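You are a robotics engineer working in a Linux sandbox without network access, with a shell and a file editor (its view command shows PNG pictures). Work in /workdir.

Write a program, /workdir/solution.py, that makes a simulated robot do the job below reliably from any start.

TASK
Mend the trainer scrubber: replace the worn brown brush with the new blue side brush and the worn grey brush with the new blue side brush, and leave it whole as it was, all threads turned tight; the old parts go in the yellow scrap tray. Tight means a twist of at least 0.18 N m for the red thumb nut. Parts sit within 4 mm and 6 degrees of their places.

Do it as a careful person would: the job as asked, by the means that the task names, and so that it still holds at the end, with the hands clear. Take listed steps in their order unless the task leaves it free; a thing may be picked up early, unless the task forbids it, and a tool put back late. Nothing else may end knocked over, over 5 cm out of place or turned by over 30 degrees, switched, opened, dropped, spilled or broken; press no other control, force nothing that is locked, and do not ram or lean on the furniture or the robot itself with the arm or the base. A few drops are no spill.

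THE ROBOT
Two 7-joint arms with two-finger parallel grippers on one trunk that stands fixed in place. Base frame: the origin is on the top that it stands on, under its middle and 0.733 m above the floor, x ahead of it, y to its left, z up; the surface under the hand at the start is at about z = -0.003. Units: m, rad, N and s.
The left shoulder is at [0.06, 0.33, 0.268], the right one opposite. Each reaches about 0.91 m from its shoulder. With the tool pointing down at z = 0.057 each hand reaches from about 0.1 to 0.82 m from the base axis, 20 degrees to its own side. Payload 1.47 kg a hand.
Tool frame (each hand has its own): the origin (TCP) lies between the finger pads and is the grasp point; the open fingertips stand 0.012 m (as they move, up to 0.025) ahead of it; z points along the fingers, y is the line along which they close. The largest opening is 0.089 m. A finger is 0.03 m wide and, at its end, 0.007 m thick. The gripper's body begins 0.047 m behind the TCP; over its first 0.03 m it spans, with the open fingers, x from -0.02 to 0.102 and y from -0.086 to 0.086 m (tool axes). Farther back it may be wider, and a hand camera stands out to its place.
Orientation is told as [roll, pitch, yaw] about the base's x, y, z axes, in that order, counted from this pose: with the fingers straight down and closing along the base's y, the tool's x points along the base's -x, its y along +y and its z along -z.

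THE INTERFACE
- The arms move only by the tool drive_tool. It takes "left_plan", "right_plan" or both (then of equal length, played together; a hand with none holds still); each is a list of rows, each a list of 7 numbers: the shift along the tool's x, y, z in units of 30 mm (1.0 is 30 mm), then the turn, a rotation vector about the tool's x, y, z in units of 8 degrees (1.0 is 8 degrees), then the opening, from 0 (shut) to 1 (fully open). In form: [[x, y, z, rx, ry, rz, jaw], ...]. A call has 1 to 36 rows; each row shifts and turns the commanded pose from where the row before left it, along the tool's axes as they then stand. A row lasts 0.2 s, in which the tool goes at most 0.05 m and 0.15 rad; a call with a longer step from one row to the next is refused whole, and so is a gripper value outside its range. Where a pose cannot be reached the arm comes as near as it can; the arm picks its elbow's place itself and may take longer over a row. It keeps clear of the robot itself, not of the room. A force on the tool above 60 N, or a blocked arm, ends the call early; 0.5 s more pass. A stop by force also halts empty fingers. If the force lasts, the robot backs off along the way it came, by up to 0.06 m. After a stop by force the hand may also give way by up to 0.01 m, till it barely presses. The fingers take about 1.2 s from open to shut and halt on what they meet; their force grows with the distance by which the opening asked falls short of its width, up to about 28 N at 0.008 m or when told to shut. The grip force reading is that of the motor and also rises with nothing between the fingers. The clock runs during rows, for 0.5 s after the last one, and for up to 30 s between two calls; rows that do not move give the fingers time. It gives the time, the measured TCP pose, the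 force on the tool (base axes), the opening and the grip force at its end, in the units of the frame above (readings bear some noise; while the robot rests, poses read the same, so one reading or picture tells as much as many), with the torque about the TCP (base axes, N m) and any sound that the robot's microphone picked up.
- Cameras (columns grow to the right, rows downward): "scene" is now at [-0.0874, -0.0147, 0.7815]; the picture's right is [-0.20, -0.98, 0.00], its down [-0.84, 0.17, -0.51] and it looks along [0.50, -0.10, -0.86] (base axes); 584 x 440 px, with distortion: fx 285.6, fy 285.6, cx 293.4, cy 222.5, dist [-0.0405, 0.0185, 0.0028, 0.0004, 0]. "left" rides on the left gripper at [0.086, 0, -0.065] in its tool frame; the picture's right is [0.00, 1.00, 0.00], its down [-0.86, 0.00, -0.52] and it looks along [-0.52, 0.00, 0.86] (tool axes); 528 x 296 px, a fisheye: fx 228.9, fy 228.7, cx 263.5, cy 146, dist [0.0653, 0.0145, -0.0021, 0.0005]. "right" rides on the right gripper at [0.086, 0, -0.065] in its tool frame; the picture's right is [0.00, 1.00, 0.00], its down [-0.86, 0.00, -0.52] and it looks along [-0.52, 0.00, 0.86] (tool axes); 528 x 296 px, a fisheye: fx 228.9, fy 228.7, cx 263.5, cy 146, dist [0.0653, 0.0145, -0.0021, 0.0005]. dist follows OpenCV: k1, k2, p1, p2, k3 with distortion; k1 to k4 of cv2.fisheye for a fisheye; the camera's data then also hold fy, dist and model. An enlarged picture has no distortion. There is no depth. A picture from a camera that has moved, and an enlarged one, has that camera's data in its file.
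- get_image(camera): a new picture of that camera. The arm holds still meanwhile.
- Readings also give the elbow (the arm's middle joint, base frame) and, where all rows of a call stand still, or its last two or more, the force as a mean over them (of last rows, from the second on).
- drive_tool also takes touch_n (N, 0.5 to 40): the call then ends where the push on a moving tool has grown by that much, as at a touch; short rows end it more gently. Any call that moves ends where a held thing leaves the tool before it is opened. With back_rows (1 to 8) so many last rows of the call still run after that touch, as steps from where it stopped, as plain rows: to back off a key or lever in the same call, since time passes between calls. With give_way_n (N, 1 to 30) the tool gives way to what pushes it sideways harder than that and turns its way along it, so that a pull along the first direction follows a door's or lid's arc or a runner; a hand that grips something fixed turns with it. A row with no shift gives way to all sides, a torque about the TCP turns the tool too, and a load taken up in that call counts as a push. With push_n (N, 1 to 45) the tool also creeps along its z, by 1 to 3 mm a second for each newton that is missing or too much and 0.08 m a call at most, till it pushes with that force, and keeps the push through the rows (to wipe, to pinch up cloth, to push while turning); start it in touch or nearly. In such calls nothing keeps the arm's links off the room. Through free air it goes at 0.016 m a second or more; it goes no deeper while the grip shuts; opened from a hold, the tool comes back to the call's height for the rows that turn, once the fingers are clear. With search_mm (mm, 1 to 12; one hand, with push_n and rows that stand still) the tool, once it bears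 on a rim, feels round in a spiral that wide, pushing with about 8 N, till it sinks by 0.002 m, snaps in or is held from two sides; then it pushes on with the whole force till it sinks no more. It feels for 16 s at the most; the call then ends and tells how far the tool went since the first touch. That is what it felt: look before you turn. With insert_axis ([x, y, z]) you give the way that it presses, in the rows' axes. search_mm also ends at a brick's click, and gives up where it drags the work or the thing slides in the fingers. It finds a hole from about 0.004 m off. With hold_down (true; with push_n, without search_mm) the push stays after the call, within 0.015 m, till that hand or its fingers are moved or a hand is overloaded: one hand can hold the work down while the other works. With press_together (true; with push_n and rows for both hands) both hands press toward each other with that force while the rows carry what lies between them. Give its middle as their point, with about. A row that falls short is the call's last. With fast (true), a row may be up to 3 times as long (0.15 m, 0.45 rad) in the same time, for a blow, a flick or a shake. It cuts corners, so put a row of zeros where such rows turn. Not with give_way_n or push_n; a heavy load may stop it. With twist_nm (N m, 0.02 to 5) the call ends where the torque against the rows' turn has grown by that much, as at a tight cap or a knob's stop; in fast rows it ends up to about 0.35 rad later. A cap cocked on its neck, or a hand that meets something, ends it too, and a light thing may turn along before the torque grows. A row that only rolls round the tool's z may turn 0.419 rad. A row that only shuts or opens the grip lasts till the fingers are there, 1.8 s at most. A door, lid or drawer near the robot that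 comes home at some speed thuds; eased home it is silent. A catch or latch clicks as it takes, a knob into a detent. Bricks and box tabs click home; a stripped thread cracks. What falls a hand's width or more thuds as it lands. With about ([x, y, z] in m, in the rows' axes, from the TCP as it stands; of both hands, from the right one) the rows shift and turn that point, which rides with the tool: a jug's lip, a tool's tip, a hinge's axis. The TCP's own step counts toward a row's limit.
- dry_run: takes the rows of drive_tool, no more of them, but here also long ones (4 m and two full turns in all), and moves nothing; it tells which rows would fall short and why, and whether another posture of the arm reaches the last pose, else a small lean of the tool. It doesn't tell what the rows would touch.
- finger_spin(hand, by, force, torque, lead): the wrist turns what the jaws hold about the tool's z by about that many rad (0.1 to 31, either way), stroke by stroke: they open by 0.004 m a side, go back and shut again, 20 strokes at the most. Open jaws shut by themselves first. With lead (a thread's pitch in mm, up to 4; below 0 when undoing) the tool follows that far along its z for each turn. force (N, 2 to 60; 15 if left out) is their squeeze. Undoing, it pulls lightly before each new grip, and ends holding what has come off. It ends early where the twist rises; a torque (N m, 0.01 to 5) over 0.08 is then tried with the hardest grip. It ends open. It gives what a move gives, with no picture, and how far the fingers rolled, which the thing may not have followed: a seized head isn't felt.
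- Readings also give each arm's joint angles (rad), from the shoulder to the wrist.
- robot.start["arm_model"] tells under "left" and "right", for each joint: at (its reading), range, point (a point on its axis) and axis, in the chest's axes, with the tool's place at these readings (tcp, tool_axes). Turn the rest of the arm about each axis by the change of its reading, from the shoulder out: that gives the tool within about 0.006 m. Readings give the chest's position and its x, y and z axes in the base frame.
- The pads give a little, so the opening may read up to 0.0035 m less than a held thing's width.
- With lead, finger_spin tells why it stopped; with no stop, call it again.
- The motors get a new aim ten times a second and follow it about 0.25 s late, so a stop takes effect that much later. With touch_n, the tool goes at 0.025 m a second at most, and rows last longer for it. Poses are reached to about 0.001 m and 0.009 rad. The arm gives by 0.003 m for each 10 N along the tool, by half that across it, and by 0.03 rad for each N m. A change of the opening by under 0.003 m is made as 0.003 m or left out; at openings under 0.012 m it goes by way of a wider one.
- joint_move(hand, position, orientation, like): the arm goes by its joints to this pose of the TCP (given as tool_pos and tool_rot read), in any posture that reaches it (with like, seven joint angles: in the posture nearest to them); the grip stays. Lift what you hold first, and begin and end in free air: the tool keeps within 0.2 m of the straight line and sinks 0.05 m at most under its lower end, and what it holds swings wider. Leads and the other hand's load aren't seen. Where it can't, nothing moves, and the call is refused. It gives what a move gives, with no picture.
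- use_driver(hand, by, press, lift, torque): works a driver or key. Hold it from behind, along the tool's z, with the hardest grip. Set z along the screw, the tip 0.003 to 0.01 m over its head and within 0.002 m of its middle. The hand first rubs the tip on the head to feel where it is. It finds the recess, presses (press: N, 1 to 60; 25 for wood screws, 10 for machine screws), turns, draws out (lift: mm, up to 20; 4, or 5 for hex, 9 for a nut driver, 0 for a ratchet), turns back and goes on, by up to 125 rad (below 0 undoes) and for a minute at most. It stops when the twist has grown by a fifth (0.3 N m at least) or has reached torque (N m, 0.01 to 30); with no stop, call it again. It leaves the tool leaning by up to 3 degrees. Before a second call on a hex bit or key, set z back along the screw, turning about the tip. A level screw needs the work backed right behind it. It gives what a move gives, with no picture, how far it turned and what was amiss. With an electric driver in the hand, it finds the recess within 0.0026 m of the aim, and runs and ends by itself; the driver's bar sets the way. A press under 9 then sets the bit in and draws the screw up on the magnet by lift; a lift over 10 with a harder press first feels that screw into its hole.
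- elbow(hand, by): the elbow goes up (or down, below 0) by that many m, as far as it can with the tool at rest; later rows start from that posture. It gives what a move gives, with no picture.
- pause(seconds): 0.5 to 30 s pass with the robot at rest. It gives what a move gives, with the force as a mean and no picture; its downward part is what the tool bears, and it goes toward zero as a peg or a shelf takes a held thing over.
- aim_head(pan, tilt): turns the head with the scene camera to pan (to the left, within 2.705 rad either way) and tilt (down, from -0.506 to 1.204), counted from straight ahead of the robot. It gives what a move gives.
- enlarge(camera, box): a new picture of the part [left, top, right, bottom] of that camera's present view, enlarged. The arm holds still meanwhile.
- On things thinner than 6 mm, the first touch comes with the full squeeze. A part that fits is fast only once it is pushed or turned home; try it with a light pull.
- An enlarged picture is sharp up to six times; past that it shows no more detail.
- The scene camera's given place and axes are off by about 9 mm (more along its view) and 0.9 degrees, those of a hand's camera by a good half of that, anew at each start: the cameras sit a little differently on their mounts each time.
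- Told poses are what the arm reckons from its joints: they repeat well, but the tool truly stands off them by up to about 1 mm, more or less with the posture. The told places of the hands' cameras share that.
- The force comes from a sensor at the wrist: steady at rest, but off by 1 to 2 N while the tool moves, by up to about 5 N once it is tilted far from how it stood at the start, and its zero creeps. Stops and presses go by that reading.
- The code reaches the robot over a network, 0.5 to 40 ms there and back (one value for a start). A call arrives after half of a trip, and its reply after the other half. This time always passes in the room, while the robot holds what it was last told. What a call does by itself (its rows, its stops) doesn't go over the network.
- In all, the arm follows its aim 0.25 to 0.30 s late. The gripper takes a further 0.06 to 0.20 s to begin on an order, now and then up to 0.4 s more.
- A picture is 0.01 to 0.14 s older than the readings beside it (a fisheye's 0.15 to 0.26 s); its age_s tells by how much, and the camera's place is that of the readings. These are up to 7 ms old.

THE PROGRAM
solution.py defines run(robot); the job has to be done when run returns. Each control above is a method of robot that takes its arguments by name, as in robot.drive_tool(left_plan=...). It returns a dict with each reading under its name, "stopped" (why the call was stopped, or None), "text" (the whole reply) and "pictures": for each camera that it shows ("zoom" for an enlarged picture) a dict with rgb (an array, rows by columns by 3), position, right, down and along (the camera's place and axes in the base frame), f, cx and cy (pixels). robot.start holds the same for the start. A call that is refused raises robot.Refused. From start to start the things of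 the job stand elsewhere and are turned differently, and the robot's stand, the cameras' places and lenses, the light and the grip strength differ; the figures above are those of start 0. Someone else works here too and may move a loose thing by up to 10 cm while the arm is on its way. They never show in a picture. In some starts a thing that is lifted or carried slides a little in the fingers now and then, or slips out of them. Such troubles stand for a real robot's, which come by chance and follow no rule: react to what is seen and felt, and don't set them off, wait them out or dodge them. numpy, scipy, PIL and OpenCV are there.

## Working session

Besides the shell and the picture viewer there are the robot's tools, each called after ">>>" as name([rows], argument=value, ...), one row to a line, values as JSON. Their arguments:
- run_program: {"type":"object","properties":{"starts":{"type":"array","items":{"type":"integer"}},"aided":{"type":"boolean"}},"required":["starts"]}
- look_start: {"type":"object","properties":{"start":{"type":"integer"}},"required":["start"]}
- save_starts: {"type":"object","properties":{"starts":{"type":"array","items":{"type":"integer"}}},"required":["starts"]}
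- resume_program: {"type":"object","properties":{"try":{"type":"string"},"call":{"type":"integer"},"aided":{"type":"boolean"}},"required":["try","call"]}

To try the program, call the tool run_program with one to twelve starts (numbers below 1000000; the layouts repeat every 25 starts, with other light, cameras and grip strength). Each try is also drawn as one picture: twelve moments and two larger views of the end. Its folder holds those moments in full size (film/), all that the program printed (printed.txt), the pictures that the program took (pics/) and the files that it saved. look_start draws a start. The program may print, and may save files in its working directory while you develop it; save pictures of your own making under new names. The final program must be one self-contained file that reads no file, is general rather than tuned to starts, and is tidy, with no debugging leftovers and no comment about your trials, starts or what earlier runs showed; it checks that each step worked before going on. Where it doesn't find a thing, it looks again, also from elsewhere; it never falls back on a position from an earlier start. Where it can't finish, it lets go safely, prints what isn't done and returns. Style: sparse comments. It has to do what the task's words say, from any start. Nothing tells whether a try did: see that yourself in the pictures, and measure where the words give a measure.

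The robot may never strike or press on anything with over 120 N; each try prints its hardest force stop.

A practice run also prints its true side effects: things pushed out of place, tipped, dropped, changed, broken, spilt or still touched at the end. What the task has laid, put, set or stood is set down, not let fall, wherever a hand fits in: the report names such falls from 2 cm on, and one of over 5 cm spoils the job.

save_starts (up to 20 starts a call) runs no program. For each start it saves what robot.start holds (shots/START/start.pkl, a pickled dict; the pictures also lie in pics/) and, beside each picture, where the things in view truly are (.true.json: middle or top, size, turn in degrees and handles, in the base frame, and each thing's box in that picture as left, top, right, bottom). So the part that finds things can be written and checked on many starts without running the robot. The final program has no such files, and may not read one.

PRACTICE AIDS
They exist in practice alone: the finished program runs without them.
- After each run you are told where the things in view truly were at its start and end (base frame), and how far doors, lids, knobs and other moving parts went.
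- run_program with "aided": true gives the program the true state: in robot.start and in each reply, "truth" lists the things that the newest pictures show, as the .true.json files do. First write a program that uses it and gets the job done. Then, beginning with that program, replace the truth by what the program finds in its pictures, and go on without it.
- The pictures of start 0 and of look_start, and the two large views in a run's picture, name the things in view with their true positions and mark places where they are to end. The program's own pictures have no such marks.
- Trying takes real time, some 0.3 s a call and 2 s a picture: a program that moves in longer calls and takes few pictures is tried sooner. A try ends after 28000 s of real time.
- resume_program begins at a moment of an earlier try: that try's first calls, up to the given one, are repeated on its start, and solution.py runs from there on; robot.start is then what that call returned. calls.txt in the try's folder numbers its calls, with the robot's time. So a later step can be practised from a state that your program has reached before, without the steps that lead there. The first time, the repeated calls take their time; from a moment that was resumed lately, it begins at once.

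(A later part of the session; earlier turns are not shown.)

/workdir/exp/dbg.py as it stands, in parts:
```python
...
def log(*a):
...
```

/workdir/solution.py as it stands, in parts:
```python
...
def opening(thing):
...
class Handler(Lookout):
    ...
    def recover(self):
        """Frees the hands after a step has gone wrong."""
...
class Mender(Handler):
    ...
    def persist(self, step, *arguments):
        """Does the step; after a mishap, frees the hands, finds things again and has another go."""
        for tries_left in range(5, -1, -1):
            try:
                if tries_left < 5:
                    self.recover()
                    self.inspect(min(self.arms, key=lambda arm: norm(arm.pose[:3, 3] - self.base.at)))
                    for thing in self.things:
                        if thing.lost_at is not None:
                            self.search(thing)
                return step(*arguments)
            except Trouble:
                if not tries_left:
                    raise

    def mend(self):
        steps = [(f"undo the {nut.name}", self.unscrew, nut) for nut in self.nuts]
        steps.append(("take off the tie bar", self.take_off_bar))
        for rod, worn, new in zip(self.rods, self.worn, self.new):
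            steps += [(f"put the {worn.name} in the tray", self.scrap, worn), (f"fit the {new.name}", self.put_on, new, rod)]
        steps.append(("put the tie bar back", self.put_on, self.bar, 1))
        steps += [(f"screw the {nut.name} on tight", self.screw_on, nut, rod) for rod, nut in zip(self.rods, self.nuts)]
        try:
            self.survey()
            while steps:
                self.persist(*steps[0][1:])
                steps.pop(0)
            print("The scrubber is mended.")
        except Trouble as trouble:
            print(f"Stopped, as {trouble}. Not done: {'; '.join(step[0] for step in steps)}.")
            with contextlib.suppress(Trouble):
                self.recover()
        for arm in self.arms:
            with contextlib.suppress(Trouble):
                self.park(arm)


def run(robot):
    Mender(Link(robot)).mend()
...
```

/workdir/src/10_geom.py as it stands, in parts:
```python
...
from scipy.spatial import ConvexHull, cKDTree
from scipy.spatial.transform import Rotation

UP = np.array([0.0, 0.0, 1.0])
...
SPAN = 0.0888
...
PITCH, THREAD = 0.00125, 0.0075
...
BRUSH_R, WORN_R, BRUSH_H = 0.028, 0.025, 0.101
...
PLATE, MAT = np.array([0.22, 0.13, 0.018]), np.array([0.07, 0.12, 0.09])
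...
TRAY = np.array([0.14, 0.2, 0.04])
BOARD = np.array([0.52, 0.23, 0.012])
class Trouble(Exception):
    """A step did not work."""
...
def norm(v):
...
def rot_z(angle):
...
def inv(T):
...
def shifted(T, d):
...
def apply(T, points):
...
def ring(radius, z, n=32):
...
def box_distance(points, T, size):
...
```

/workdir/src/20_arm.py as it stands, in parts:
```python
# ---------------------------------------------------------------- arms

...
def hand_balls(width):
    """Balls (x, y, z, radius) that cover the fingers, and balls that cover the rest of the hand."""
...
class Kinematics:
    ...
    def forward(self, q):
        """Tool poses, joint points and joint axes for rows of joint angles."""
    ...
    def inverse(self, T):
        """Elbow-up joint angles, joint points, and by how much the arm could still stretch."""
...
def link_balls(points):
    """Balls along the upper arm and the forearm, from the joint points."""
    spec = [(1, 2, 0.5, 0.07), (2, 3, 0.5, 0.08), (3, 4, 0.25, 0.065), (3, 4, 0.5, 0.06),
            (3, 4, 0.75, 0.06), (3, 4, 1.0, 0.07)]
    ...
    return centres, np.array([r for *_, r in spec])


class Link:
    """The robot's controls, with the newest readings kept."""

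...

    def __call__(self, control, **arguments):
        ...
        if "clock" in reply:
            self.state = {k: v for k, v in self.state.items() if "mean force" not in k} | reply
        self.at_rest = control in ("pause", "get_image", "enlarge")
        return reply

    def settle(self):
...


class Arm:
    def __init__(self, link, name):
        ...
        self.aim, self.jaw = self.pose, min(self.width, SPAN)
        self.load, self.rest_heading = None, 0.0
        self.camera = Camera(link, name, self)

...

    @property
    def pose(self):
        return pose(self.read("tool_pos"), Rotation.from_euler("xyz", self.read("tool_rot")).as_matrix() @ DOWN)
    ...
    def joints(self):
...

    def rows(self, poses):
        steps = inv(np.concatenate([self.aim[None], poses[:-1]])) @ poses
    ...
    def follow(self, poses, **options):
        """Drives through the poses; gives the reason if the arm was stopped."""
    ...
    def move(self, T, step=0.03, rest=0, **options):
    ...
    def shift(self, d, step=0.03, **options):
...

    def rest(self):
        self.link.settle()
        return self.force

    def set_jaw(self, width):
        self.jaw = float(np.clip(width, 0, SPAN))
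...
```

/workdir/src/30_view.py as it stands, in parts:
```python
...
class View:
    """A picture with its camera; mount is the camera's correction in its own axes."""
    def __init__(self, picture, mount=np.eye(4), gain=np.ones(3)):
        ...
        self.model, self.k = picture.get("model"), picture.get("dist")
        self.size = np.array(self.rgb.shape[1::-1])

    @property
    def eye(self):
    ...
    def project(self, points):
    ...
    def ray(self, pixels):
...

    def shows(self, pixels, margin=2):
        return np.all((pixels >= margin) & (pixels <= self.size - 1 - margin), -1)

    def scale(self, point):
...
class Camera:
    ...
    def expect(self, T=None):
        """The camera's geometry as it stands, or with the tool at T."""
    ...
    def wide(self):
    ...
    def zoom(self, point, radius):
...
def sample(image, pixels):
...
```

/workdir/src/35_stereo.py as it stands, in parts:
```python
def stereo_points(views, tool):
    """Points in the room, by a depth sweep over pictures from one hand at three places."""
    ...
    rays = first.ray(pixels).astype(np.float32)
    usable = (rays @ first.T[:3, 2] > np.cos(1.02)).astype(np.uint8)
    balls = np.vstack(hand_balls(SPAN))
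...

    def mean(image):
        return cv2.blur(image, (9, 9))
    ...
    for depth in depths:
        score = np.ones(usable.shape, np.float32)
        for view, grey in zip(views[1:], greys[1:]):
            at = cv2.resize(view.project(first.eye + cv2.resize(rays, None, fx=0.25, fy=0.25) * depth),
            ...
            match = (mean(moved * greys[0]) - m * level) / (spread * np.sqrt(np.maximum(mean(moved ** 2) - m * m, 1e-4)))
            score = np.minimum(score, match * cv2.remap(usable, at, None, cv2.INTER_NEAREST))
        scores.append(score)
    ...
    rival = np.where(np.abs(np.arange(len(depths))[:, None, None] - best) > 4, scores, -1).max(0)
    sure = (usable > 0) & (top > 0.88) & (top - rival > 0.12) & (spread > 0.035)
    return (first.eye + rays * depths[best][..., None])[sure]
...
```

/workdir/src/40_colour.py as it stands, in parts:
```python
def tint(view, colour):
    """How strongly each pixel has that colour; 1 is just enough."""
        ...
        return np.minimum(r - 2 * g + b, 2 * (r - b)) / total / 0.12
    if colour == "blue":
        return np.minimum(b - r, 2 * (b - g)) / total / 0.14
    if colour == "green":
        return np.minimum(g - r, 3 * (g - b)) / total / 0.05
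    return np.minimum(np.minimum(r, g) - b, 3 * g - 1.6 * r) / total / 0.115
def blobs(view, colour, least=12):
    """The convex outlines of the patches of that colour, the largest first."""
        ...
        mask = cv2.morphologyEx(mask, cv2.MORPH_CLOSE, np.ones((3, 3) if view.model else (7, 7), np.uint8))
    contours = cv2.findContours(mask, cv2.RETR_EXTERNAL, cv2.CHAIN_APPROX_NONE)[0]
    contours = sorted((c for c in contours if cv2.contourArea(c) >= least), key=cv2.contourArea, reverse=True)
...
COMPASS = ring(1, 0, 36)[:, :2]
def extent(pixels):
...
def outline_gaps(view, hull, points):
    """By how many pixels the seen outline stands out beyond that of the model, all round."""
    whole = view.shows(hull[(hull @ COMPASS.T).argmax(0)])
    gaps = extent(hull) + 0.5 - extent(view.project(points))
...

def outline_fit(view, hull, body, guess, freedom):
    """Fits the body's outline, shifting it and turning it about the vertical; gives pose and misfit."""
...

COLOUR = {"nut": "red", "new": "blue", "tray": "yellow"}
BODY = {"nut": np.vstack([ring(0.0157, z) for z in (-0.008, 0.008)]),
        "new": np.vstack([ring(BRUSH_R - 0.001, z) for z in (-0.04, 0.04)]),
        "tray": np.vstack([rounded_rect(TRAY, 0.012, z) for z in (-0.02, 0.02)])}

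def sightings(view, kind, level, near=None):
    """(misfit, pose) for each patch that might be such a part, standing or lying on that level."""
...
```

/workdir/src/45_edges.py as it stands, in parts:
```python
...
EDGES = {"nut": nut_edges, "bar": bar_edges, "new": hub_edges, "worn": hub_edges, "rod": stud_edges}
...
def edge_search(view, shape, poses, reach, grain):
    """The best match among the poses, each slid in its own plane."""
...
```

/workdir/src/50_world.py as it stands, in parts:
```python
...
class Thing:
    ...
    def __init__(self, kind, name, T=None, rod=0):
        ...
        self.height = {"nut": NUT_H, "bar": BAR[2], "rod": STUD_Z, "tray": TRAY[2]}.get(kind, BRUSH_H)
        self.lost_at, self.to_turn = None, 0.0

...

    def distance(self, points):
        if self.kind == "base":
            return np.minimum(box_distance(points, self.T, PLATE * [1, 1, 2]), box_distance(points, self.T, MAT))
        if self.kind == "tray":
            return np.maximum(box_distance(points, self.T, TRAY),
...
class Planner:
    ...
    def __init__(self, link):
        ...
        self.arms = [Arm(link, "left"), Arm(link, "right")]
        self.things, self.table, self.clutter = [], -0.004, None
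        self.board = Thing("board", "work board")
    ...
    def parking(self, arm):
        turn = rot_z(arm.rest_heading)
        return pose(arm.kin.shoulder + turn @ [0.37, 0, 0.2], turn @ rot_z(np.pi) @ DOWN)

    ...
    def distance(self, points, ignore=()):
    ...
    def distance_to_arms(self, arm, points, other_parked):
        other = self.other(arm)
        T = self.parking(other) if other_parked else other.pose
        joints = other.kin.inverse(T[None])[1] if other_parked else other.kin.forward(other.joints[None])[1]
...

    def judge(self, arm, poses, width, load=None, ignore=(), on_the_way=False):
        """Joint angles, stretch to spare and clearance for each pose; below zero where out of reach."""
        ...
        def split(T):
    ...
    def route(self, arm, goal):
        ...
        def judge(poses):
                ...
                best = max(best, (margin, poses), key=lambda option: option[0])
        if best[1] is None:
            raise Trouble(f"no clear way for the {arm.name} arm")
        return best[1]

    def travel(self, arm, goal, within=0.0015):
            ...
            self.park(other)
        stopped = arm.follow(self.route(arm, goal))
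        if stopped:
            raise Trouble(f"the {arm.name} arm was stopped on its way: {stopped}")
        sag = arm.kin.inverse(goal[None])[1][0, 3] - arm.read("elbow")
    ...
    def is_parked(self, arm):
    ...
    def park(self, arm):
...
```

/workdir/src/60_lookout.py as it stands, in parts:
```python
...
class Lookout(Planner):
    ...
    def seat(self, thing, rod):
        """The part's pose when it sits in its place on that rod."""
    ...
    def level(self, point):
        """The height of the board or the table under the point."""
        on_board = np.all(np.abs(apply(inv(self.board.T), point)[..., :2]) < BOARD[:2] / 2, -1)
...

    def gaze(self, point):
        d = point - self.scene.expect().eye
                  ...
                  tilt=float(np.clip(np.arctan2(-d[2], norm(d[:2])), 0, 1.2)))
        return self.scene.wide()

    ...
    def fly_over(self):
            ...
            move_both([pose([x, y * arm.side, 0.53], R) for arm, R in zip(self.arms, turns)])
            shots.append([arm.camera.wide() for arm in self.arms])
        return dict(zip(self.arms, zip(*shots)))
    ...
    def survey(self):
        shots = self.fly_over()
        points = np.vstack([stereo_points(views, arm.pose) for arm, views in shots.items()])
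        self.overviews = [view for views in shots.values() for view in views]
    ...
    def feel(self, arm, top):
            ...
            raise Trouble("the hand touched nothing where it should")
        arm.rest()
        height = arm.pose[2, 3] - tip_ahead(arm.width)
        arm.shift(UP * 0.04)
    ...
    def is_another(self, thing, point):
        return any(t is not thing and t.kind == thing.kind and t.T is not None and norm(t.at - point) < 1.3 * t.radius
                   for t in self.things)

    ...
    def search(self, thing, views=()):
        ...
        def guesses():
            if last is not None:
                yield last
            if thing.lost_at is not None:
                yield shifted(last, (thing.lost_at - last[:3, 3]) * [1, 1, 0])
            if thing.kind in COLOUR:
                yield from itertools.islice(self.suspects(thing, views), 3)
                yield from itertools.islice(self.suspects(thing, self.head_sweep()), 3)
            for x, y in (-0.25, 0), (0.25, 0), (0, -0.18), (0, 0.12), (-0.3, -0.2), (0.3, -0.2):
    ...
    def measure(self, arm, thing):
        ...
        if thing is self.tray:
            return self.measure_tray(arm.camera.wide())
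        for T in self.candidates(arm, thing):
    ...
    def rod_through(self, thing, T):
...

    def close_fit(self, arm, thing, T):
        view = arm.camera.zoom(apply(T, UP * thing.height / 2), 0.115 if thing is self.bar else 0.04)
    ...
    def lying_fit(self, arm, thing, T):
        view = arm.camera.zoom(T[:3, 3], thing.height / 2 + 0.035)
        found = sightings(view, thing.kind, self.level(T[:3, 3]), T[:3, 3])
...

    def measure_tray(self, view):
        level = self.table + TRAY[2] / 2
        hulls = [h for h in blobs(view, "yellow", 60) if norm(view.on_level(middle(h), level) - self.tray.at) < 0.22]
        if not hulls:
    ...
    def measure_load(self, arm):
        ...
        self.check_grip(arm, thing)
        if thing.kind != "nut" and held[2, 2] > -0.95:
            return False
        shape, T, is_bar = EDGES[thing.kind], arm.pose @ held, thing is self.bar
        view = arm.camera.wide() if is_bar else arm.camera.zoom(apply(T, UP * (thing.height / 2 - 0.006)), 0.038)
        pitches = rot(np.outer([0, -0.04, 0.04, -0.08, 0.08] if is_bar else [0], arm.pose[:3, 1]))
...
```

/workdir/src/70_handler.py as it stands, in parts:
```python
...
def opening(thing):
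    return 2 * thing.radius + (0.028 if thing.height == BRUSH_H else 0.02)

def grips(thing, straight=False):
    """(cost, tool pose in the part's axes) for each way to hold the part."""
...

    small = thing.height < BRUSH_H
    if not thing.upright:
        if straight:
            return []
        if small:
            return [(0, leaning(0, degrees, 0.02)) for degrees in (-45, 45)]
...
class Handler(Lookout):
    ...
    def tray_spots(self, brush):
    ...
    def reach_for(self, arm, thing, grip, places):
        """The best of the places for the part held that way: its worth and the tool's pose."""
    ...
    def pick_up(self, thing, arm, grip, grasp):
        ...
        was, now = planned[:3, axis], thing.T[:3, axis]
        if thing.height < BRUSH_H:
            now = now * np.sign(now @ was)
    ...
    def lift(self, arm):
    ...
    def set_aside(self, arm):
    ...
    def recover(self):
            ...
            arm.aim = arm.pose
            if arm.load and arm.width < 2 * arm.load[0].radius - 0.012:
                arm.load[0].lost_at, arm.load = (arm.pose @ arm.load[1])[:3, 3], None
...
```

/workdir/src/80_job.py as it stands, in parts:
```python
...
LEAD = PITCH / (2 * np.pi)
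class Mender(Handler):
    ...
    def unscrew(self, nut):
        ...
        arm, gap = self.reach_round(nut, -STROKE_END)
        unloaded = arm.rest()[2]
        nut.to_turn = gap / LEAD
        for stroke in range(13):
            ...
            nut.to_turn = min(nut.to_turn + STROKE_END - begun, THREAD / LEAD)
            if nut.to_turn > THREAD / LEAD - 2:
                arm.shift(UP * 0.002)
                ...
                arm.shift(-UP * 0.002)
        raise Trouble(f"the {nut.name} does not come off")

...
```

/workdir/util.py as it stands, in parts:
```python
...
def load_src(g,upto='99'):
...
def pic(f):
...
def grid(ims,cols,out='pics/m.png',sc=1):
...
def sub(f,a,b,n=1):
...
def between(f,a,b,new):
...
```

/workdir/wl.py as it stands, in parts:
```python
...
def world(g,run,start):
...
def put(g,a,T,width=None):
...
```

```bash
cd /workdir && cat > /tmp/t.py <<'EOF'
from wl import *
load_src(globals())
m=world(globals(),16,4); b=m.worn[0]
sp=m.tray_spots(b); c=m.clutter; arm=m.arms[0]
for k,g in grips(b)[3::2]:
  m.clutter=None; w,T=m.reach_for(arm,b,g,sp)
  L,r=link_balls(arm.kin.inverse(T[None])[1]); d,i=c.query(L[0]); j=np.argmin(d-r); print(T[:3,3],j,L[0][j],d-r,c.data[i[j]])
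import matplotlib; matplotlib.use('agg')
EOF
python /tmp/t.py 2>&1 | head -5; python - <<'EOF'
import json
for c in ['scene']:
    for t in json.load(open(f'/workdir/shots/4/pics/000_{c}.true.json'))['things']:
        if 'leaf' in t['name']: print(t)
EOF
cat > /tmp/t.py <<'EOF'
from wl import *
load_src(globals())
ims=[]
for s in (4,0,7,8):
  m=world(globals(),16,s); im=np.full((330,300,3),255,np.uint8); d=m.clutter.data; d=d[np.argsort(d[:,2])]
  f=lambda p:(int(150-p[1]*200),int(270-p[0]*200))
  for p in d: cv2.circle(im,f(p),1,cv2.applyColorMap(np.uint8([[np.clip(p[2]/0.5*255,0,255)]]),cv2.COLORMAP_JET)[0,0].tolist(),-1)
  for t in m.things: cv2.circle(im,f(t.at),4,(0,0,0),1)
  for a in m.arms: cv2.circle(im,f(a.kin.shoulder),12,(0,0,0),1)
  ims.append(im)
grid(ims,4)
EOF
python /tmp/t.py
```

```text
[0.8523 0.2056 0.0848] 0 [0.1849 0.3107 0.342 ] [0.0109 0.0673 0.0728 0.0878 0.0828 0.0957] [0.168 0.324 0.264]
[0.8743 0.2073 0.0848] 0 [0.1892 0.3126 0.3348] [0.0046 0.0523 0.0585 0.0708 0.0652 0.0806] [0.192 0.336 0.264]
[0.8743 0.2073 0.0848] 0 [0.1883 0.3053 0.3342] [0.0055 0.0595 0.0706 0.0851 0.0877 0.1   ] [0.168 0.324 0.264]
[0.8743 0.2073 0.0848] 0 [0.1875 0.3042 0.3353] [0.0065 0.0627 0.0721 0.085  0.0877 0.0961] [0.168 0.324 0.264]
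Traceback (most recent call last):
{'name': 'scrubber leaflet', 'centre': [0.392, 0.33, 0.131], 'size': [0.42, 0.193, 0.265], 'yaw': 13.0, 'tilt': 0, 'foot_top_z': [-0.002, 0.264], 'box': [143, 198, 230, 349]}
```

View /workdir/pics/m.png

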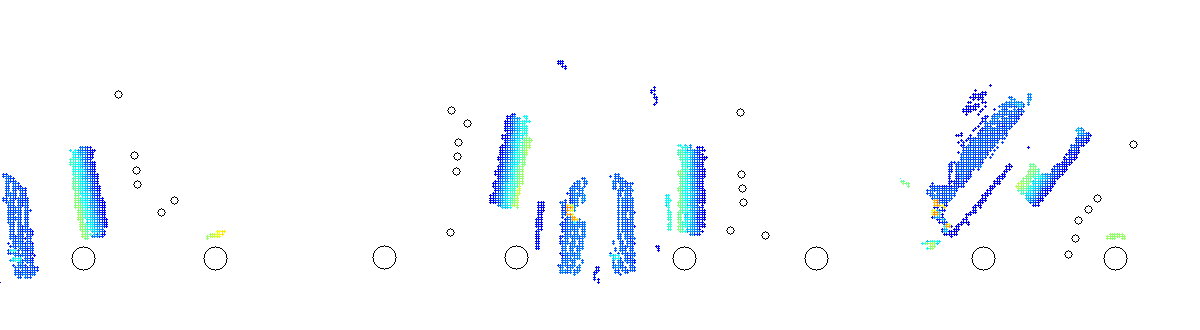

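```bash
cd /workdir && cat > /tmp/ed.py <<'EOF'
from util import *
sub('20','spec = [(1, 2, 0.5, 0.07),','spec = [(1, 2, 0.5, 0.045),')
sub('20','''class Link:''','''def arm_distance(points, T, joints, width):
    """How far the points are from an arm with these joint points and its tool at T."""
    (links,), radii = link_balls(joints)
    hand = np.vstack(hand_balls(width))
    centres = np.vstack([links, apply(T, hand[:, :3]), joints[0, 0]])
    gaps = cdist(points.reshape(-1, 3), centres) - np.r_[radii, hand[:, 3], 0.11]
    return gaps.min(1).reshape(points.shape[:-1])


class Link:''')
sub('10','from scipy.spatial.transform','from scipy.spatial.distance import cdist\nfrom scipy.spatial.transform')
between('20','''    @property
    def force(self):''','''    def rows(''','''    def distance(self, points):
        return arm_distance(points, self.pose, self.kin.forward(self.joints[None])[1], self.width)

''')
between('20','''    def rest(self):''','''    def set_jaw''','')
sub('20','''            self.state = {k: v for k, v in self.state.items() if "mean force" not in k} | reply
''','''            self.state.update(reply)
''')
sub('20','self.load, self.rest_heading = None, 0.0','self.load, self.rest_heading, self.rest_height = None, 0.0, 0.2')
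sub('60','        arm.rest()\n','        self.link.settle()\n')
sub('30','''        self.size = np.array(self.rgb.shape[1::-1])
''','''        self.size = np.array(self.rgb.shape[1::-1])
        self.hidden = np.zeros(self.rgb.shape[:2], np.uint8)
''')
sub('30','''    def shows(self, pixels, margin=2):
        return np.all((pixels >= margin) & (pixels <= self.size - 1 - margin), -1)
''','''    def hide(self, distance):
        """Marks the pixels that show the bodies with that distance function."""
        rays = self.ray(np.stack(np.meshgrid(*(np.arange(1.5, n, 4) for n in self.size)), -1))
        depth = np.full(rays.shape[:2], 0.05)
        for _ in range(25):
            gap = distance(self.eye + rays * depth[..., None])
            depth += np.where(gap > 0.002, np.minimum(gap, 1), 0)
        self.hidden |= cv2.resize((gap <= 0.002).astype(np.uint8), tuple(self.size))

    def shows(self, pixels):
        return np.all((pixels >= 2) & (pixels <= self.size - 3), -1) & (sample(self.hidden, pixels) == 0)
''')
sub('35','def stereo_points(views, tool):','def stereo_points(views):')
between('35','    usable = (rays @','    def mean(image)','''    central = (rays @ first.T[:3, 2] > np.cos(1.02)).astype(np.uint8)
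    usable = [cv2.erode(central & ~view.hidden, np.ones((17, 17)), borderValue=0) for view in views]

''')
sub('35','np.ones(usable.shape, np.float32)','np.ones(central.shape, np.float32)')
sub('35','for view, grey in zip(views[1:], greys[1:]):','for view, grey, mask in zip(views[1:], greys[1:], usable[1:]):')
sub('35','cv2.remap(usable, at','cv2.remap(mask, at')
sub('35','(usable > 0)','(usable[0] > 0)')
sub('40','''    if colour == "green":
''','''    if colour == "bristly":
        grey = np.log(total + 35)
        grain = cv2.blur(np.abs(grey - cv2.medianBlur(grey, 5)), (3, 3))
        return cv2.medianBlur(np.uint8(np.minimum(grain * 2000, 255)), 9 if view.model else 13) / GRAIN
    if colour == "green":
''')
sub('40','def tint(view, colour):','GRAIN = 20\n\n\ndef tint(view, colour):')
sub('40','''    contours = cv2.findContours(mask, cv2''','''    mask &= ~view.hidden
    if colour == "bristly":
        mask = cv2.morphologyEx(mask, cv2.MORPH_OPEN, cv2.getStructuringElement(cv2.MORPH_ELLIPSE, (11, 11) if view.model else (31, 31)))
    contours = cv2.findContours(mask, cv2''')
between('40','    whole = view.shows(hull[','def outline_fit','''    pixels = view.project(points)
    gaps = extent(hull) + 0.5 - extent(pixels)
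    return np.where(view.shows(pixels[(pixels @ COMPASS.T).argmax(0)]), gaps, np.maximum(gaps, 0.05 * gaps))


''')
sub('40','''COLOUR = {"nut": "red", "new": "blue", "tray": "yellow"}''','''COLOUR = {"nut": "red", "new": "blue", "worn": "bristly", "tray": "yellow"}''')
sub('40','''        "tray": np.vstack([rounded''','''        "worn": np.vstack([ring(WORN_R - 0.001, z) for z in (-0.04, 0.04)]),
        "tray": np.vstack([rounded''')
sub('50','''        self.lost_at, self.to_turn''','''        self.is_brush = kind in ("new", "worn")
        self.lost_at, self.to_turn''')
sub('50','turn @ [0.37, 0, 0.2]','turn @ [0.37, 0, arm.rest_height]')
between('50','''        T = self.parking(other) if other_parked''','''    def judge''','''        if not other_parked:
            return other.distance(points) - 0.02
        T = self.parking(other)
        return arm_distance(points, T, other.kin.inverse(T[None])[1], 0.03) - 0.02

''')
sub('50','''        if best[1] is None:
            raise Trouble(f"no clear way for the {arm.name} arm")
        return best[1]
''','''        return best[1]
''')
sub('50','''        stopped = arm.follow(self.route(arm, goal))
        if stopped:
''','''        way = self.route(arm, goal)
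        if way is None and self.is_parked(other):
            other.rest_height = 0.28
            self.park(other)
            way = self.route(arm, goal)
        if way is None:
            raise Trouble(f"there is no clear way for the {arm.name} arm")
        stopped = arm.follow(way, **({"touch_n": 10} if self.wary else {}))
        self.wary = bool(stopped)
        if stopped:
''')
sub('50','self.things, self.table, self.clutter = [], -0.004, None','self.things, self.table, self.clutter, self.wary = [], -0.004, None, False')
between('60','''        """The height of the board or''','''    def gaze''','''        """The height of the table, the board or the scrubber's base under the point."""
        height = self.table
        for T, size in (self.board.T, BOARD), (self.base.T, PLATE), (self.base.T, MAT * [1, 1, 0.5]):
            height = np.where(np.all(np.abs(apply(inv(T), point)[..., :2]) < size[:2] / 2, -1), T[2, 3] + size[2], height)
        return height

    def masked(self, view, thing=None):
        """Hides the arms in the picture, and whatever else might be taken for that part."""
        rivals = {"nut": ["nut"], "new": ["new"], "worn": ["worn", "new"], "tray": ["worn"]}.get(thing and thing.kind, [])
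        for arm in self.arms:
            view.hide(arm.distance)
            if arm.load:
                arm.load[0].T = arm.pose @ arm.load[1]
        for other in self.things:
            if other.kind in rivals and other is not thing and other.T is not None and other.lost_at is None:
                view.hide(other.distance)
        if thing in self.worn:
            view.hide(lambda points: box_distance(points, self.base.T, MAT) - 0.003)
        return view

''')
sub('60','        return self.scene.wide()','        return self.masked(self.scene.wide())')
sub('60','shots.append([arm.camera.wide() for','shots.append([self.masked(arm.camera.wide()) for')
sub('60','stereo_points(views, arm.pose) for arm, views in shots.items()','stereo_points(views) for views in shots.values()')
sub('60','''        return any(t is not thing and t.kind == thing.kind and t.T is not None and norm(t.at - point) < 1.3 * t.radius
                   for t in self.things)''','''        alike = self.new + self.worn if thing.is_brush else self.nuts if thing in self.nuts else []
        return any(t is not thing and t.T is not None and norm(t.at - point) < 1.3 * t.radius for t in alike)''')
sub('60','''            if last is not None:
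                yield last
            if thing.lost_at is not None:
                yield shifted(last, (thing.lost_at - last[:3, 3]) * [1, 1, 0])
''','''            if thing.lost_at is not None:
                yield shifted(last, (thing.lost_at - last[:3, 3]) * [1, 1, 0])
            if last is not None:
                yield last
''')
sub('60','return self.measure_tray(arm.camera.wide())','return self.measure_tray(arm)')
sub('60','''    def measure_tray(self, view):
        level = self.table + TRAY[2] / 2
''','''    def measure_tray(self, arm):
        view, level = self.masked(arm.camera.wide(), self.tray), self.table + TRAY[2] / 2
''')
sub('70','self.measure_tray(arm.camera.wide())','self.measure_tray(arm)')
between('60','''        if thing.kind in COLOUR:
            level = thing.at''','''    def close_fit''','''        T = thing.T
        if thing.upright:
            yield T
        view = self.masked(arm.camera.wide(), thing)
        if thing is self.bar:
            for level in self.table + np.array([BOARD[2], 0.002]):
                poses = pose([*T[:2, 3], level + thing.height / 2], rot_z(np.arange(0, np.pi, 0.035)))
                yield edge_search(view, bar_edges, poses, 0.12, 0.003)
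            return
        level = T[2, 3] - thing.height / 2 if self.rod_through(thing, T) else self.level(thing.at)
        found = [T for _, T in sightings(view, thing.kind, level, thing.at) if not self.is_another(thing, T[:3, 3])]
        yield from sorted(found, key=lambda T: norm(T[:3, 3] - thing.at))[:3]

''')
sub('60','view = arm.camera.zoom(T[:3, 3], thing.height / 2 + 0.035)','view = self.masked(arm.camera.zoom(T[:3, 3], thing.height / 2 + 0.035), thing)')
sub('60','''        if thing.kind != "nut" and held[2, 2] > -0.95:
            return False
        shape, T, is_bar = EDGES[thing.kind], arm.pose @ held, thing is self.bar
''','''        shape, T, is_bar, view = EDGES[thing.kind], arm.pose @ held, thing is self.bar, arm.camera.expect()
        if T[2, 2] < 0.9 or not view.shows(view.project(apply(T, UP * thing.height / 2))):
            return False
''')
sub('70','0.028 if thing.height == BRUSH_H else 0.02','0.028 if thing.is_brush else 0.02')
sub('70','    small = thing.height < BRUSH_H\n','')
sub('70','if small:','if not thing.is_brush:',2)
sub('70','if thing.height < BRUSH_H:','if not thing.is_brush:')
between('70','''            if arm.load and arm.width < 2 *''','''# ------''' if False else '','''            if arm.load and (arm.width < 2 * arm.load[0].radius - 0.012 or not self.back_out(arm)):
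                arm.load[0].lost_at, arm.load = (arm.pose @ arm.load[1])[:3, 3], None
            if arm.load:
                arm.load[0].rod = 0
                self.set_aside(arm)
            else:
                arm.set_jaw(max(arm.jaw, arm.width + 0.01))
                self.back_out(arm)

    def back_out(self, arm):
        """Raises the hand until it is clear; tells whether nothing held it back."""
        for _ in range(10):
            higher = shifted(arm.aim, UP * 0.02)
            _, spare, room = self.judge(arm, np.array([arm.aim, higher]), arm.width, arm.load, on_the_way=True)
            if room[0] > 0.015 or spare[1] < 0.004:
                break
            if arm.move(higher, 0.003, touch_n=6):
                return False
        return True


''')
between('80','''            if nut.to_turn > THREAD / LEAD - 2:''','''        raise Trouble(f"the {nut.name} does not come off")''','''            if nut.to_turn > THREAD / LEAD - 2 and not arm.shift(UP * 0.007, 0.001, touch_n=3.5):
                arm.load, nut.T = (nut, inv(grips(nut)[0][1])), self.seat(nut, nut.rod)
                self.lift(arm)
                return self.set_aside(arm)
''')
sub('80','        unloaded = arm.rest()[2]\n','')
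EOF
python /tmp/ed.py; cat > t_tex.py <<'EOF'
from util import *; from pc import pc
load_src(globals())
ims=[]
for a in sys.argv[1:]:
    f=pc(*a.split(':')); v=View(pic(f)); t=tint(v,'bristly'); im=v.rgb[...,::-1].copy()
    for h in blobs(v,'bristly'): cv2.polylines(im,[h.astype(np.int32)],True,(0,255,0),2)
    s=296/im.shape[0]
    ims+=[cv2.resize(i,None,fx=s,fy=s) for i in (im,cv2.applyColorMap(np.uint8(np.minimum(t*85,255)),cv2.COLORMAP_JET))]
    print(f,np.median(t),np.percentile(t,99))
grid(ims,4,sc=0.62)
EOF
for s in 0 3 8 5 7; do python lv.py 16 $s 'scrubber_edges' | head -1 | cut -c1-30; done; python lv.py 16 4 'lying_fit' | head -2 | cut -c1-30
```

```text
67 92s < scrubber_edges = (T[0
67 91s < scrubber_edges = (T[0
71 100s < scrubber_edges = (T[
71 97s < scrubber_edges = (T[0
66 91s < scrubber_edges = (T[0
99 137s > lying_fit right s_br
100 137s < lying_fit = T[0.346
```

```bash
cd /workdir && python t_tex.py 16:2:296 16:7:382 16:3:19 16:8:19 16:0:67 16:8:71 16:7:66 16:4:100 | cut -c14-
```

```text
/016_start2/pics/335_right.png 0.3 6.15
/016_start7/pics/421_left.png 0.3 5.65
/016_start3/pics/022_left.png 0.25 5.5
/016_start8/pics/023_left.png 0.2 4.5
/016_start0/pics/080_zoom.png 0.15 5.2
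/016_start8/pics/086_zoom.png 0.2 5.1
/016_start7/pics/078_zoom.png 0.15 4.5
/016_start4/pics/120_zoom.png 0.25 7.1
```

View /workdir/pics/m.png

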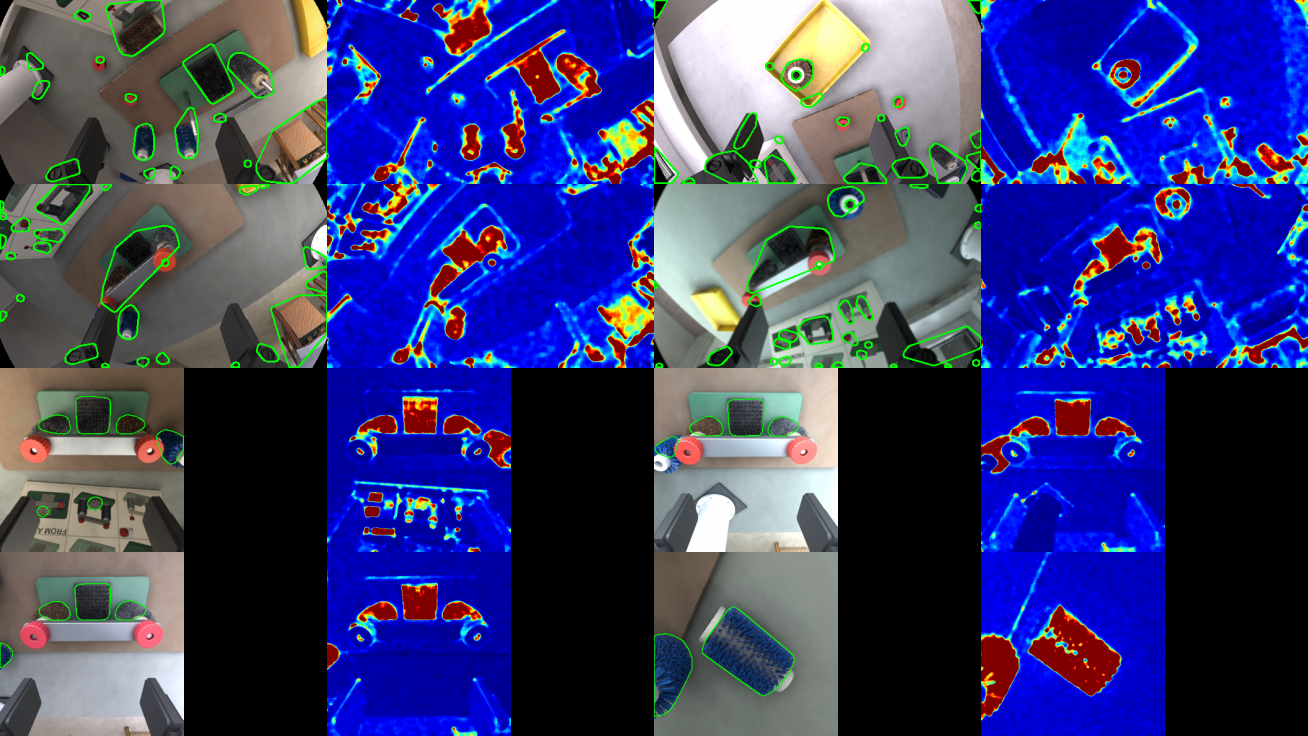

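```bash
cd /workdir && cat > /tmp/ed.py <<'EOF'
from util import *
sub('40','GRAIN = 20\n\n\n','')
sub('40','/ GRAIN','/ 40')
between('40','''    if colour == "blue":
        mask = cv2''','''    contours = cv2.find''','''    size = 3 if view.model else 7
    if colour in ("blue", "bristly"):
        mask = cv2.morphologyEx(mask, cv2.MORPH_CLOSE, np.ones((size, size), np.uint8))
    mask &= ~view.hidden
    if colour == "bristly":
        mask = cv2.morphologyEx(mask, cv2.MORPH_OPEN, cv2.getStructuringElement(cv2.MORPH_ELLIPSE, (3 * size,) * 2))
''')
EOF
python /tmp/ed.py; cat > /tmp/t.py <<'EOF'
from wl import *; from pc import pc
load_src(globals())
def at(m,arm,f,w):
    v=View(pic(f),arm.camera.mount,arm.camera.gain); put(globals(),arm,v.told@inv(arm.camera.on_tool),w); return v
m=world(globals(),16,2); arm=m.arms[1]; v=at(m,arm,pc(16,2,296),SPAN)
t=time.time(); m.masked(v,m.worn[0]); print(time.time()-t)
for mis,T in sightings(v,'worn',m.table,np.array([0.42,0.11,0])): print(round(mis,4),T[:3,3],T[:3,2])
ims=[v.rgb[...,::-1]+v.hidden[...,None]*np.uint8([0,0,60])]
for s,c,k in (2,274,0),(7,359,1):
    m=world(globals(),16,s); arm=m.arms[1]; v=at(m,arm,pc(16,s,c),0.05); arm.camera.wide=lambda:v
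    arm.load=m.worn[k],inv(grips(m.worn[0])[3][1]); print(m.tray.at,m.measure_tray(arm),m.tray.at)
    ims.append(cv2.add(v.rgb[...,::-1].copy(),v.hidden[...,None]*np.uint8([0,0,90])))
grid(ims,3,sc=0.7)
EOF
python /tmp/t.py
```

```text
0.2982006072998047
0.0066 [0.4175 0.1776 0.0237] [-0.9986 -0.0531  0.    ]
[ 0.8246 -0.0419  0.0118] True [ 0.8245 -0.0424  0.0118]
[0.7882 0.0467 0.0106] True [0.7879 0.0471 0.0106]
```

View /workdir/pics/m.png

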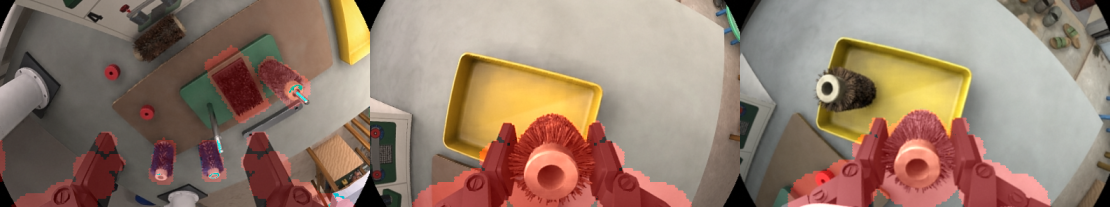

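```bash
cd /workdir && cat > /tmp/ed.py <<'EOF'
from util import *
sub('80','''            except Trouble:
                if not tries_left:''','''            except Exception:
                if not tries_left:''')
between('80','''        except Trouble as trouble:
            print(f"Stopped''','''def run(robot)''','''        except Exception as trouble:
            print(f"Stopped: {trouble}. Not done: {'; '.join(step[0] for step in steps)}.")
            with contextlib.suppress(Exception):
                self.recover()
        for arm in sorted(self.arms, key=self.is_parked):
            with contextlib.suppress(Trouble):
                if arm.load:
                    self.unload_here(arm)
                self.park(arm)


''')
sub('70','''    def back_out(self, arm):''','''    def unload_here(self, arm):
        arm.shift(UP * (self.table - arm.aim[2, 3]), 0.004, touch_n=3.5)
        arm.set_jaw(opening(arm.load[0]))
        arm.load[0].T, arm.load = arm.pose @ arm.load[1], None
        self.back_out(arm)

    def back_out(self, arm):''')
EOF
python /tmp/ed.py; cat src/*.py exp/dbg.py > solution.py; python -c "import solution"; rm -f log.txt
```

```text
(no output)
```

>>> run_program(starts=[1,2,4,5,7,17,21,24], aided=true)

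```text
start 1: the program ran to its end; ended at 1075 s after 682 calls; force stops 0; side effects: none; picture: runs/017_start1/film.png
truly, at the start (base frame, m): trainer scrubber base middle [0.517, -0.011, 0.08], turned 180.0 degrees; silver tie bar middle [0.517, -0.011, 0.134], turned 180.0 degrees; blue side brush middle [0.796, 0.167, 0.02], turned -6.0 degrees; blue side brush middle [0.68, -0.046, 0.056], turned 118.0 degrees; red thumb nut middle [0.589, -0.011, 0.15], turned 5.0 degrees; red thumb nut middle [0.445, -0.011, 0.152], turned 131.0 degrees; worn brown brush middle [0.589, -0.011, 0.074], turned 180.0 degrees; worn grey brush middle [0.445, -0.011, 0.074], turned 180.0 degrees; scrap tray top [0.157, -0.019, -0.003], turned -177.0 degrees; scrubber leaflet middle [0.561, -0.281, 0.126], turned -178.0 degrees
truly, at the end (base frame, m): trainer scrubber base middle [0.517, -0.01, 0.08], turned 180.0 degrees; silver tie bar middle [0.518, -0.011, 0.134], turned 180.0 degrees; blue side brush middle [0.445, -0.01, 0.074], turned -106.0 degrees; blue side brush middle [0.589, -0.01, 0.074], turned 164.0 degrees; red thumb nut middle [0.589, -0.01, 0.15], turned -72.0 degrees; red thumb nut middle [0.445, -0.01, 0.15], turned -93.0 degrees; worn brown brush middle [0.16, -0.07, 0.048], turned 137.0 degrees; worn grey brush middle [0.156, 0.037, 0.048], turned -146.0 degrees; scrap tray top [0.157, -0.019, -0.003], turned -177.0 degrees; scrubber leaflet middle [0.561, -0.281, 0.126], turned -178.0 degrees
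The scrubber is mended.

start 2: the program ran to its end; ended at 893 s after 566 calls; force stops 0; side effects: none; picture: runs/017_start2/film.png
truly, at the start (base frame, m): trainer scrubber base middle [0.474, -0.005, 0.078], turned -3.0 degrees; silver tie bar middle [0.474, -0.005, 0.132], turned -3.0 degrees; blue side brush middle [0.225, -0.047, 0.054], turned 11.0 degrees; blue side brush middle [0.315, -0.133, 0.044], turned 80.0 degrees; red thumb nut middle [0.402, -0.001, 0.148], turned -3.0 degrees; red thumb nut middle [0.546, -0.009, 0.149], turned -74.0 degrees; worn brown brush middle [0.402, -0.001, 0.072], turned -3.0 degrees; worn grey brush middle [0.546, -0.009, 0.072], turned -3.0 degrees; scrap tray top [0.825, -0.042, -0.004], turned -5.0 degrees; scrubber leaflet middle [0.582, 0.273, 0.124], turned -3.0 degrees
truly, at the end (base frame, m): trainer scrubber base middle [0.474, -0.005, 0.078], turned -3.0 degrees; silver tie bar middle [0.474, -0.005, 0.132], turned -3.0 degrees; blue side brush middle [0.402, -0.001, 0.072], turned -8.0 degrees; blue side brush middle [0.546, -0.009, 0.072], turned 107.0 degrees; red thumb nut middle [0.402, -0.001, 0.148], turned -92.0 degrees; red thumb nut middle [0.546, -0.009, 0.148], turned -4.0 degrees; worn brown brush middle [0.82, -0.092, 0.046], turned -80.0 degrees; worn grey brush middle [0.809, 0.009, 0.046], turned -21.0 degrees; scrap tray top [0.825, -0.042, -0.004], turned -5.0 degrees; scrubber leaflet middle [0.582, 0.273, 0.124], turned -3.0 degrees
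The scrubber is mended.

start 4: the program ran to its end; ended at 1372 s after 847 calls; force stops 0; side effects: none; picture: runs/017_start4/film.png
truly, at the start (base frame, m): trainer scrubber base middle [0.499, 0.07, 0.085], turned 7.0 degrees; silver tie bar middle [0.499, 0.07, 0.139], turned 7.0 degrees; blue side brush middle [0.287, -0.056, 0.061], turned 89.0 degrees; blue side brush middle [0.346, -0.123, 0.025], turned 179.0 degrees; red thumb nut middle [0.428, 0.062, 0.156], turned -8.0 degrees; red thumb nut middle [0.571, 0.078, 0.155], turned -166.0 degrees; worn brown brush middle [0.428, 0.062, 0.079], turned 7.0 degrees; worn grey brush middle [0.571, 0.078, 0.079], turned 7.0 degrees; scrap tray top [0.877, 0.156, 0.002], turned 4.0 degrees; scrubber leaflet middle [0.392, 0.33, 0.131], turned 13.0 degrees; scrubber work board middle [0.488, 0.079, 0.004], turned 7.0 degrees
truly, at the end (base frame, m): trainer scrubber base middle [0.498, 0.068, 0.085], turned 8.0 degrees; silver tie bar middle [0.497, 0.068, 0.139], turned 7.0 degrees; blue side brush middle [0.426, 0.058, 0.079], turned 116.0 degrees; blue side brush middle [0.569, 0.078, 0.079], turned 117.0 degrees; red thumb nut middle [0.426, 0.058, 0.155], turned 60.0 degrees; red thumb nut middle [0.569, 0.078, 0.155], turned -58.0 degrees; worn brown brush middle [0.854, 0.204, 0.053], turned -26.0 degrees; worn grey brush middle [0.861, 0.105, 0.053], turned 139.0 degrees; scrap tray top [0.877, 0.156, 0.002], turned 4.0 degrees; scrubber leaflet middle [0.392, 0.33, 0.131], turned 13.0 degrees
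The scrubber is mended.

start 5: the program ran to its end; ended at 1079 s after 781 calls; force stops 0; side effects: none; picture: runs/017_start5/film.png
truly, at the start (base frame, m): trainer scrubber base middle [0.281, -0.183, 0.084], turned -40.0 degrees; silver tie bar middle [0.281, -0.183, 0.138], turned -40.0 degrees; blue side brush middle [-0.019, -0.18, 0.024], turned -34.0 degrees; blue side brush middle [0.411, -0.259, 0.06], turned 160.0 degrees; red thumb nut middle [0.226, -0.137, 0.156], turned -84.0 degrees; red thumb nut middle [0.337, -0.229, 0.154], turned -40.0 degrees; worn brown brush middle [0.226, -0.137, 0.078], turned -40.0 degrees; worn grey brush middle [0.337, -0.229, 0.078], turned -40.0 degrees; scrap tray top [0.559, -0.402, 0.001], turned -34.0 degrees; scrubber leaflet middle [0.533, -0.031, 0.13], turned -39.0 degrees; scrubber work board middle [0.28, -0.169, 0.003], turned -40.0 degrees
truly, at the end (base frame, m): trainer scrubber base middle [0.281, -0.183, 0.084], turned -40.0 degrees; silver tie bar middle [0.168, 0.12, 0.005], turned 6.0 degrees; blue side brush middle [0.395, -0.354, 0.06], turned 6.0 degrees; blue side brush middle [0.226, -0.137, 0.078], turned -151.0 degrees; red thumb nut middle [0.153, -0.023, 0.018], turned 94.0 degrees; red thumb nut middle [0.222, -0.003, 0.018], turned -59.0 degrees; worn brown brush middle [0.531, -0.443, 0.052], turned -110.0 degrees; worn grey brush middle [0.587, -0.362, 0.052], turned -50.0 degrees; scrap tray top [0.559, -0.402, 0.001], turned -34.0 degrees
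Stopped: the second blue brush was not found. Not done: fit the second blue brush; put the tie bar back; screw the first thumb nut on tight; screw the second thumb nut on tight.

start 7: the program ran to its end; ended at 1110 s after 693 calls; force stops 0; side effects: none; picture: runs/017_start7/film.png
truly, at the start (base frame, m): trainer scrubber base middle [0.407, 0.036, 0.077], turned 3.0 degrees; silver tie bar middle [0.407, 0.036, 0.131], turned 3.0 degrees; blue side brush middle [0.173, -0.076, 0.053], turned 63.0 degrees; blue side brush middle [0.199, 0.095, 0.053], turned 38.0 degrees; red thumb nut middle [0.335, 0.033, 0.147], turned 3.0 degrees; red thumb nut middle [0.479, 0.039, 0.147], turned 3.0 degrees; worn brown brush middle [0.335, 0.033, 0.071], turned 3.0 degrees; worn grey brush middle [0.479, 0.039, 0.071], turned 3.0 degrees; scrap tray top [0.788, 0.048, -0.006], turned 26.0 degrees; scrubber leaflet middle [0.407, 0.313, 0.123], turned 1.0 degrees
truly, at the end (base frame, m): trainer scrubber base middle [0.408, 0.036, 0.077], turned 3.0 degrees; silver tie bar middle [0.407, 0.036, 0.131], turned 3.0 degrees; blue side brush middle [0.336, 0.032, 0.071], turned 94.0 degrees; blue side brush middle [0.48, 0.04, 0.071], turned 17.0 degrees; red thumb nut middle [0.336, 0.032, 0.147], turned -86.0 degrees; red thumb nut middle [0.48, 0.039, 0.147], turned -88.0 degrees; worn brown brush middle [0.769, 0.092, 0.045], turned 12.0 degrees; worn grey brush middle [0.793, -0.012, 0.045], turned -33.0 degrees; scrap tray top [0.788, 0.048, -0.006], turned 26.0 degrees; scrubber leaflet middle [0.407, 0.313, 0.123], turned 1.0 degrees
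The scrubber is mended.

start 17: the program ran to its end; ended at 1061 s after 654 calls; force stops 0; side effects: none; picture: runs/017_start17/film.png
truly, at the start (base frame, m): trainer scrubber base middle [0.312, -0.155, 0.078], turned -40.0 degrees; silver tie bar middle [0.312, -0.155, 0.132], turned -40.0 degrees; blue side brush middle [0.101, -0.037, 0.054], turned -165.0 degrees; blue side brush middle [0.177, 0.013, 0.054], turned -116.0 degrees; red thumb nut middle [0.257, -0.108, 0.149], turned 43.0 degrees; red thumb nut middle [0.367, -0.201, 0.149], turned -117.0 degrees; worn brown brush middle [0.257, -0.108, 0.072], turned -40.0 degrees; worn grey brush middle [0.367, -0.201, 0.072], turned -40.0 degrees; scrap tray top [0.625, -0.372, -0.005], turned -13.0 degrees; scrubber leaflet middle [0.523, 0.038, 0.124], turned -39.0 degrees; scrubber work board middle [0.31, -0.141, -0.003], turned -40.0 degrees; yellow scrap tray middle [0.625, -0.372, 0.011], turned -13.0 degrees
truly, at the end (base frame, m): trainer scrubber base middle [0.312, -0.155, 0.078], turned -40.0 degrees; silver tie bar middle [0.312, -0.155, 0.132], turned -40.0 degrees; blue side brush middle [0.368, -0.201, 0.072], turned -148.0 degrees; blue side brush middle [0.258, -0.108, 0.072], turned 5.0 degrees; red thumb nut middle [0.257, -0.108, 0.148], turned -159.0 degrees; red thumb nut middle [0.367, -0.201, 0.148], turned -90.0 degrees; worn brown brush middle [0.614, -0.421, 0.046], turned -102.0 degrees; worn grey brush middle [0.636, -0.323, 0.046], turned -27.0 degrees; scrap tray top [0.625, -0.372, -0.005], turned -13.0 degrees; scrubber leaflet middle [0.523, 0.038, 0.124], turned -39.0 degrees
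The scrubber is mended.

start 21: the program ran to its end; ended at 218 s after 148 calls; force stops 0; side effects: none; picture: runs/017_start21/film.png
truly, at the start (base frame, m): trainer scrubber base middle [0.471, -0.031, 0.081], turned -6.0 degrees; silver tie bar middle [0.471, -0.031, 0.135], turned -6.0 degrees; blue side brush middle [0.243, -0.095, 0.057], turned 52.0 degrees; blue side brush middle [0.351, -0.198, 0.022], turned -2.0 degrees; red thumb nut middle [0.399, -0.024, 0.152], turned 22.0 degrees; red thumb nut middle [0.543, -0.039, 0.151], turned -6.0 degrees; worn brown brush middle [0.399, -0.024, 0.075], turned -6.0 degrees; worn grey brush middle [0.543, -0.039, 0.075], turned -6.0 degrees; scrap tray top [0.848, -0.053, -0.001], turned 1.0 degrees; scrubber leaflet middle [0.605, 0.238, 0.127], turned -6.0 degrees; scrubber work board middle [0.462, -0.021, 0.001], turned -6.0 degrees
truly, at the end (base frame, m): trainer scrubber base middle [0.471, -0.031, 0.081], turned -6.0 degrees; silver tie bar middle [0.471, -0.031, 0.135], turned -6.0 degrees; blue side brush middle [0.243, -0.095, 0.057], turned 52.0 degrees; blue side brush middle [0.351, -0.198, 0.022], turned -2.0 degrees; red thumb nut middle [0.399, -0.024, 0.152], turned 22.0 degrees; red thumb nut middle [0.543, -0.039, 0.151], turned -6.0 degrees; worn brown brush middle [0.399, -0.024, 0.075], turned -6.0 degrees; worn grey brush middle [0.543, -0.039, 0.075], turned -6.0 degrees; scrap tray top [0.848, -0.053, -0.001], turned 1.0 degrees; scrubber leaflet middle [0.605, 0.238, 0.127], turned -6.0 degrees
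Stopped: the second blue brush was not found. Not done: undo the first thumb nut; undo the second thumb nut; take off the tie bar; put the worn brown brush in the tray; fit the first blue brush; put the worn grey brush in the tray; fit the second blue brush; put the tie bar back; screw the first thumb nut on tight; screw the second thumb nut on tight.

start 24: the program ran to its end; ended at 1064 s after 646 calls; force stops 0; side effects: none; picture: runs/017_start24/film.png
truly, at the start (base frame, m): trainer scrubber base middle [0.476, -0.027, 0.084], turned -5.0 degrees; silver tie bar middle [0.476, -0.027, 0.138], turned -5.0 degrees; blue side brush middle [0.229, -0.05, 0.06], turned 23.0 degrees; blue side brush middle [0.288, -0.154, 0.048], turned 40.0 degrees; red thumb nut middle [0.405, -0.021, 0.154], turned 93.0 degrees; red thumb nut middle [0.548, -0.033, 0.154], turned -5.0 degrees; worn brown brush middle [0.405, -0.021, 0.078], turned -5.0 degrees; worn grey brush middle [0.548, -0.033, 0.078], turned -5.0 degrees; scrap tray top [0.858, -0.03, 0.002], turned 12.0 degrees; scrubber leaflet middle [0.542, 0.275, 0.13], turned -5.0 degrees; scrubber work board middle [0.467, -0.016, 0.004], turned -5.0 degrees
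truly, at the end (base frame, m): trainer scrubber base middle [0.471, -0.025, 0.084], turned -5.0 degrees; silver tie bar middle [0.471, -0.025, 0.138], turned -5.0 degrees; blue side brush middle [0.4, -0.018, 0.078], turned 52.0 degrees; blue side brush middle [0.543, -0.031, 0.078], turned 78.0 degrees; red thumb nut middle [0.4, -0.018, 0.154], turned 22.0 degrees; red thumb nut middle [0.543, -0.031, 0.154], turned -40.0 degrees; worn brown brush middle [0.828, 0.013, 0.052], turned 72.0 degrees; worn grey brush middle [0.847, -0.083, 0.052], turned 48.0 degrees; scrap tray top [0.858, -0.03, 0.002], turned 12.0 degrees; scrubber leaflet middle [0.542, 0.275, 0.13], turned -5.0 degrees
The scrubber is mended.
```

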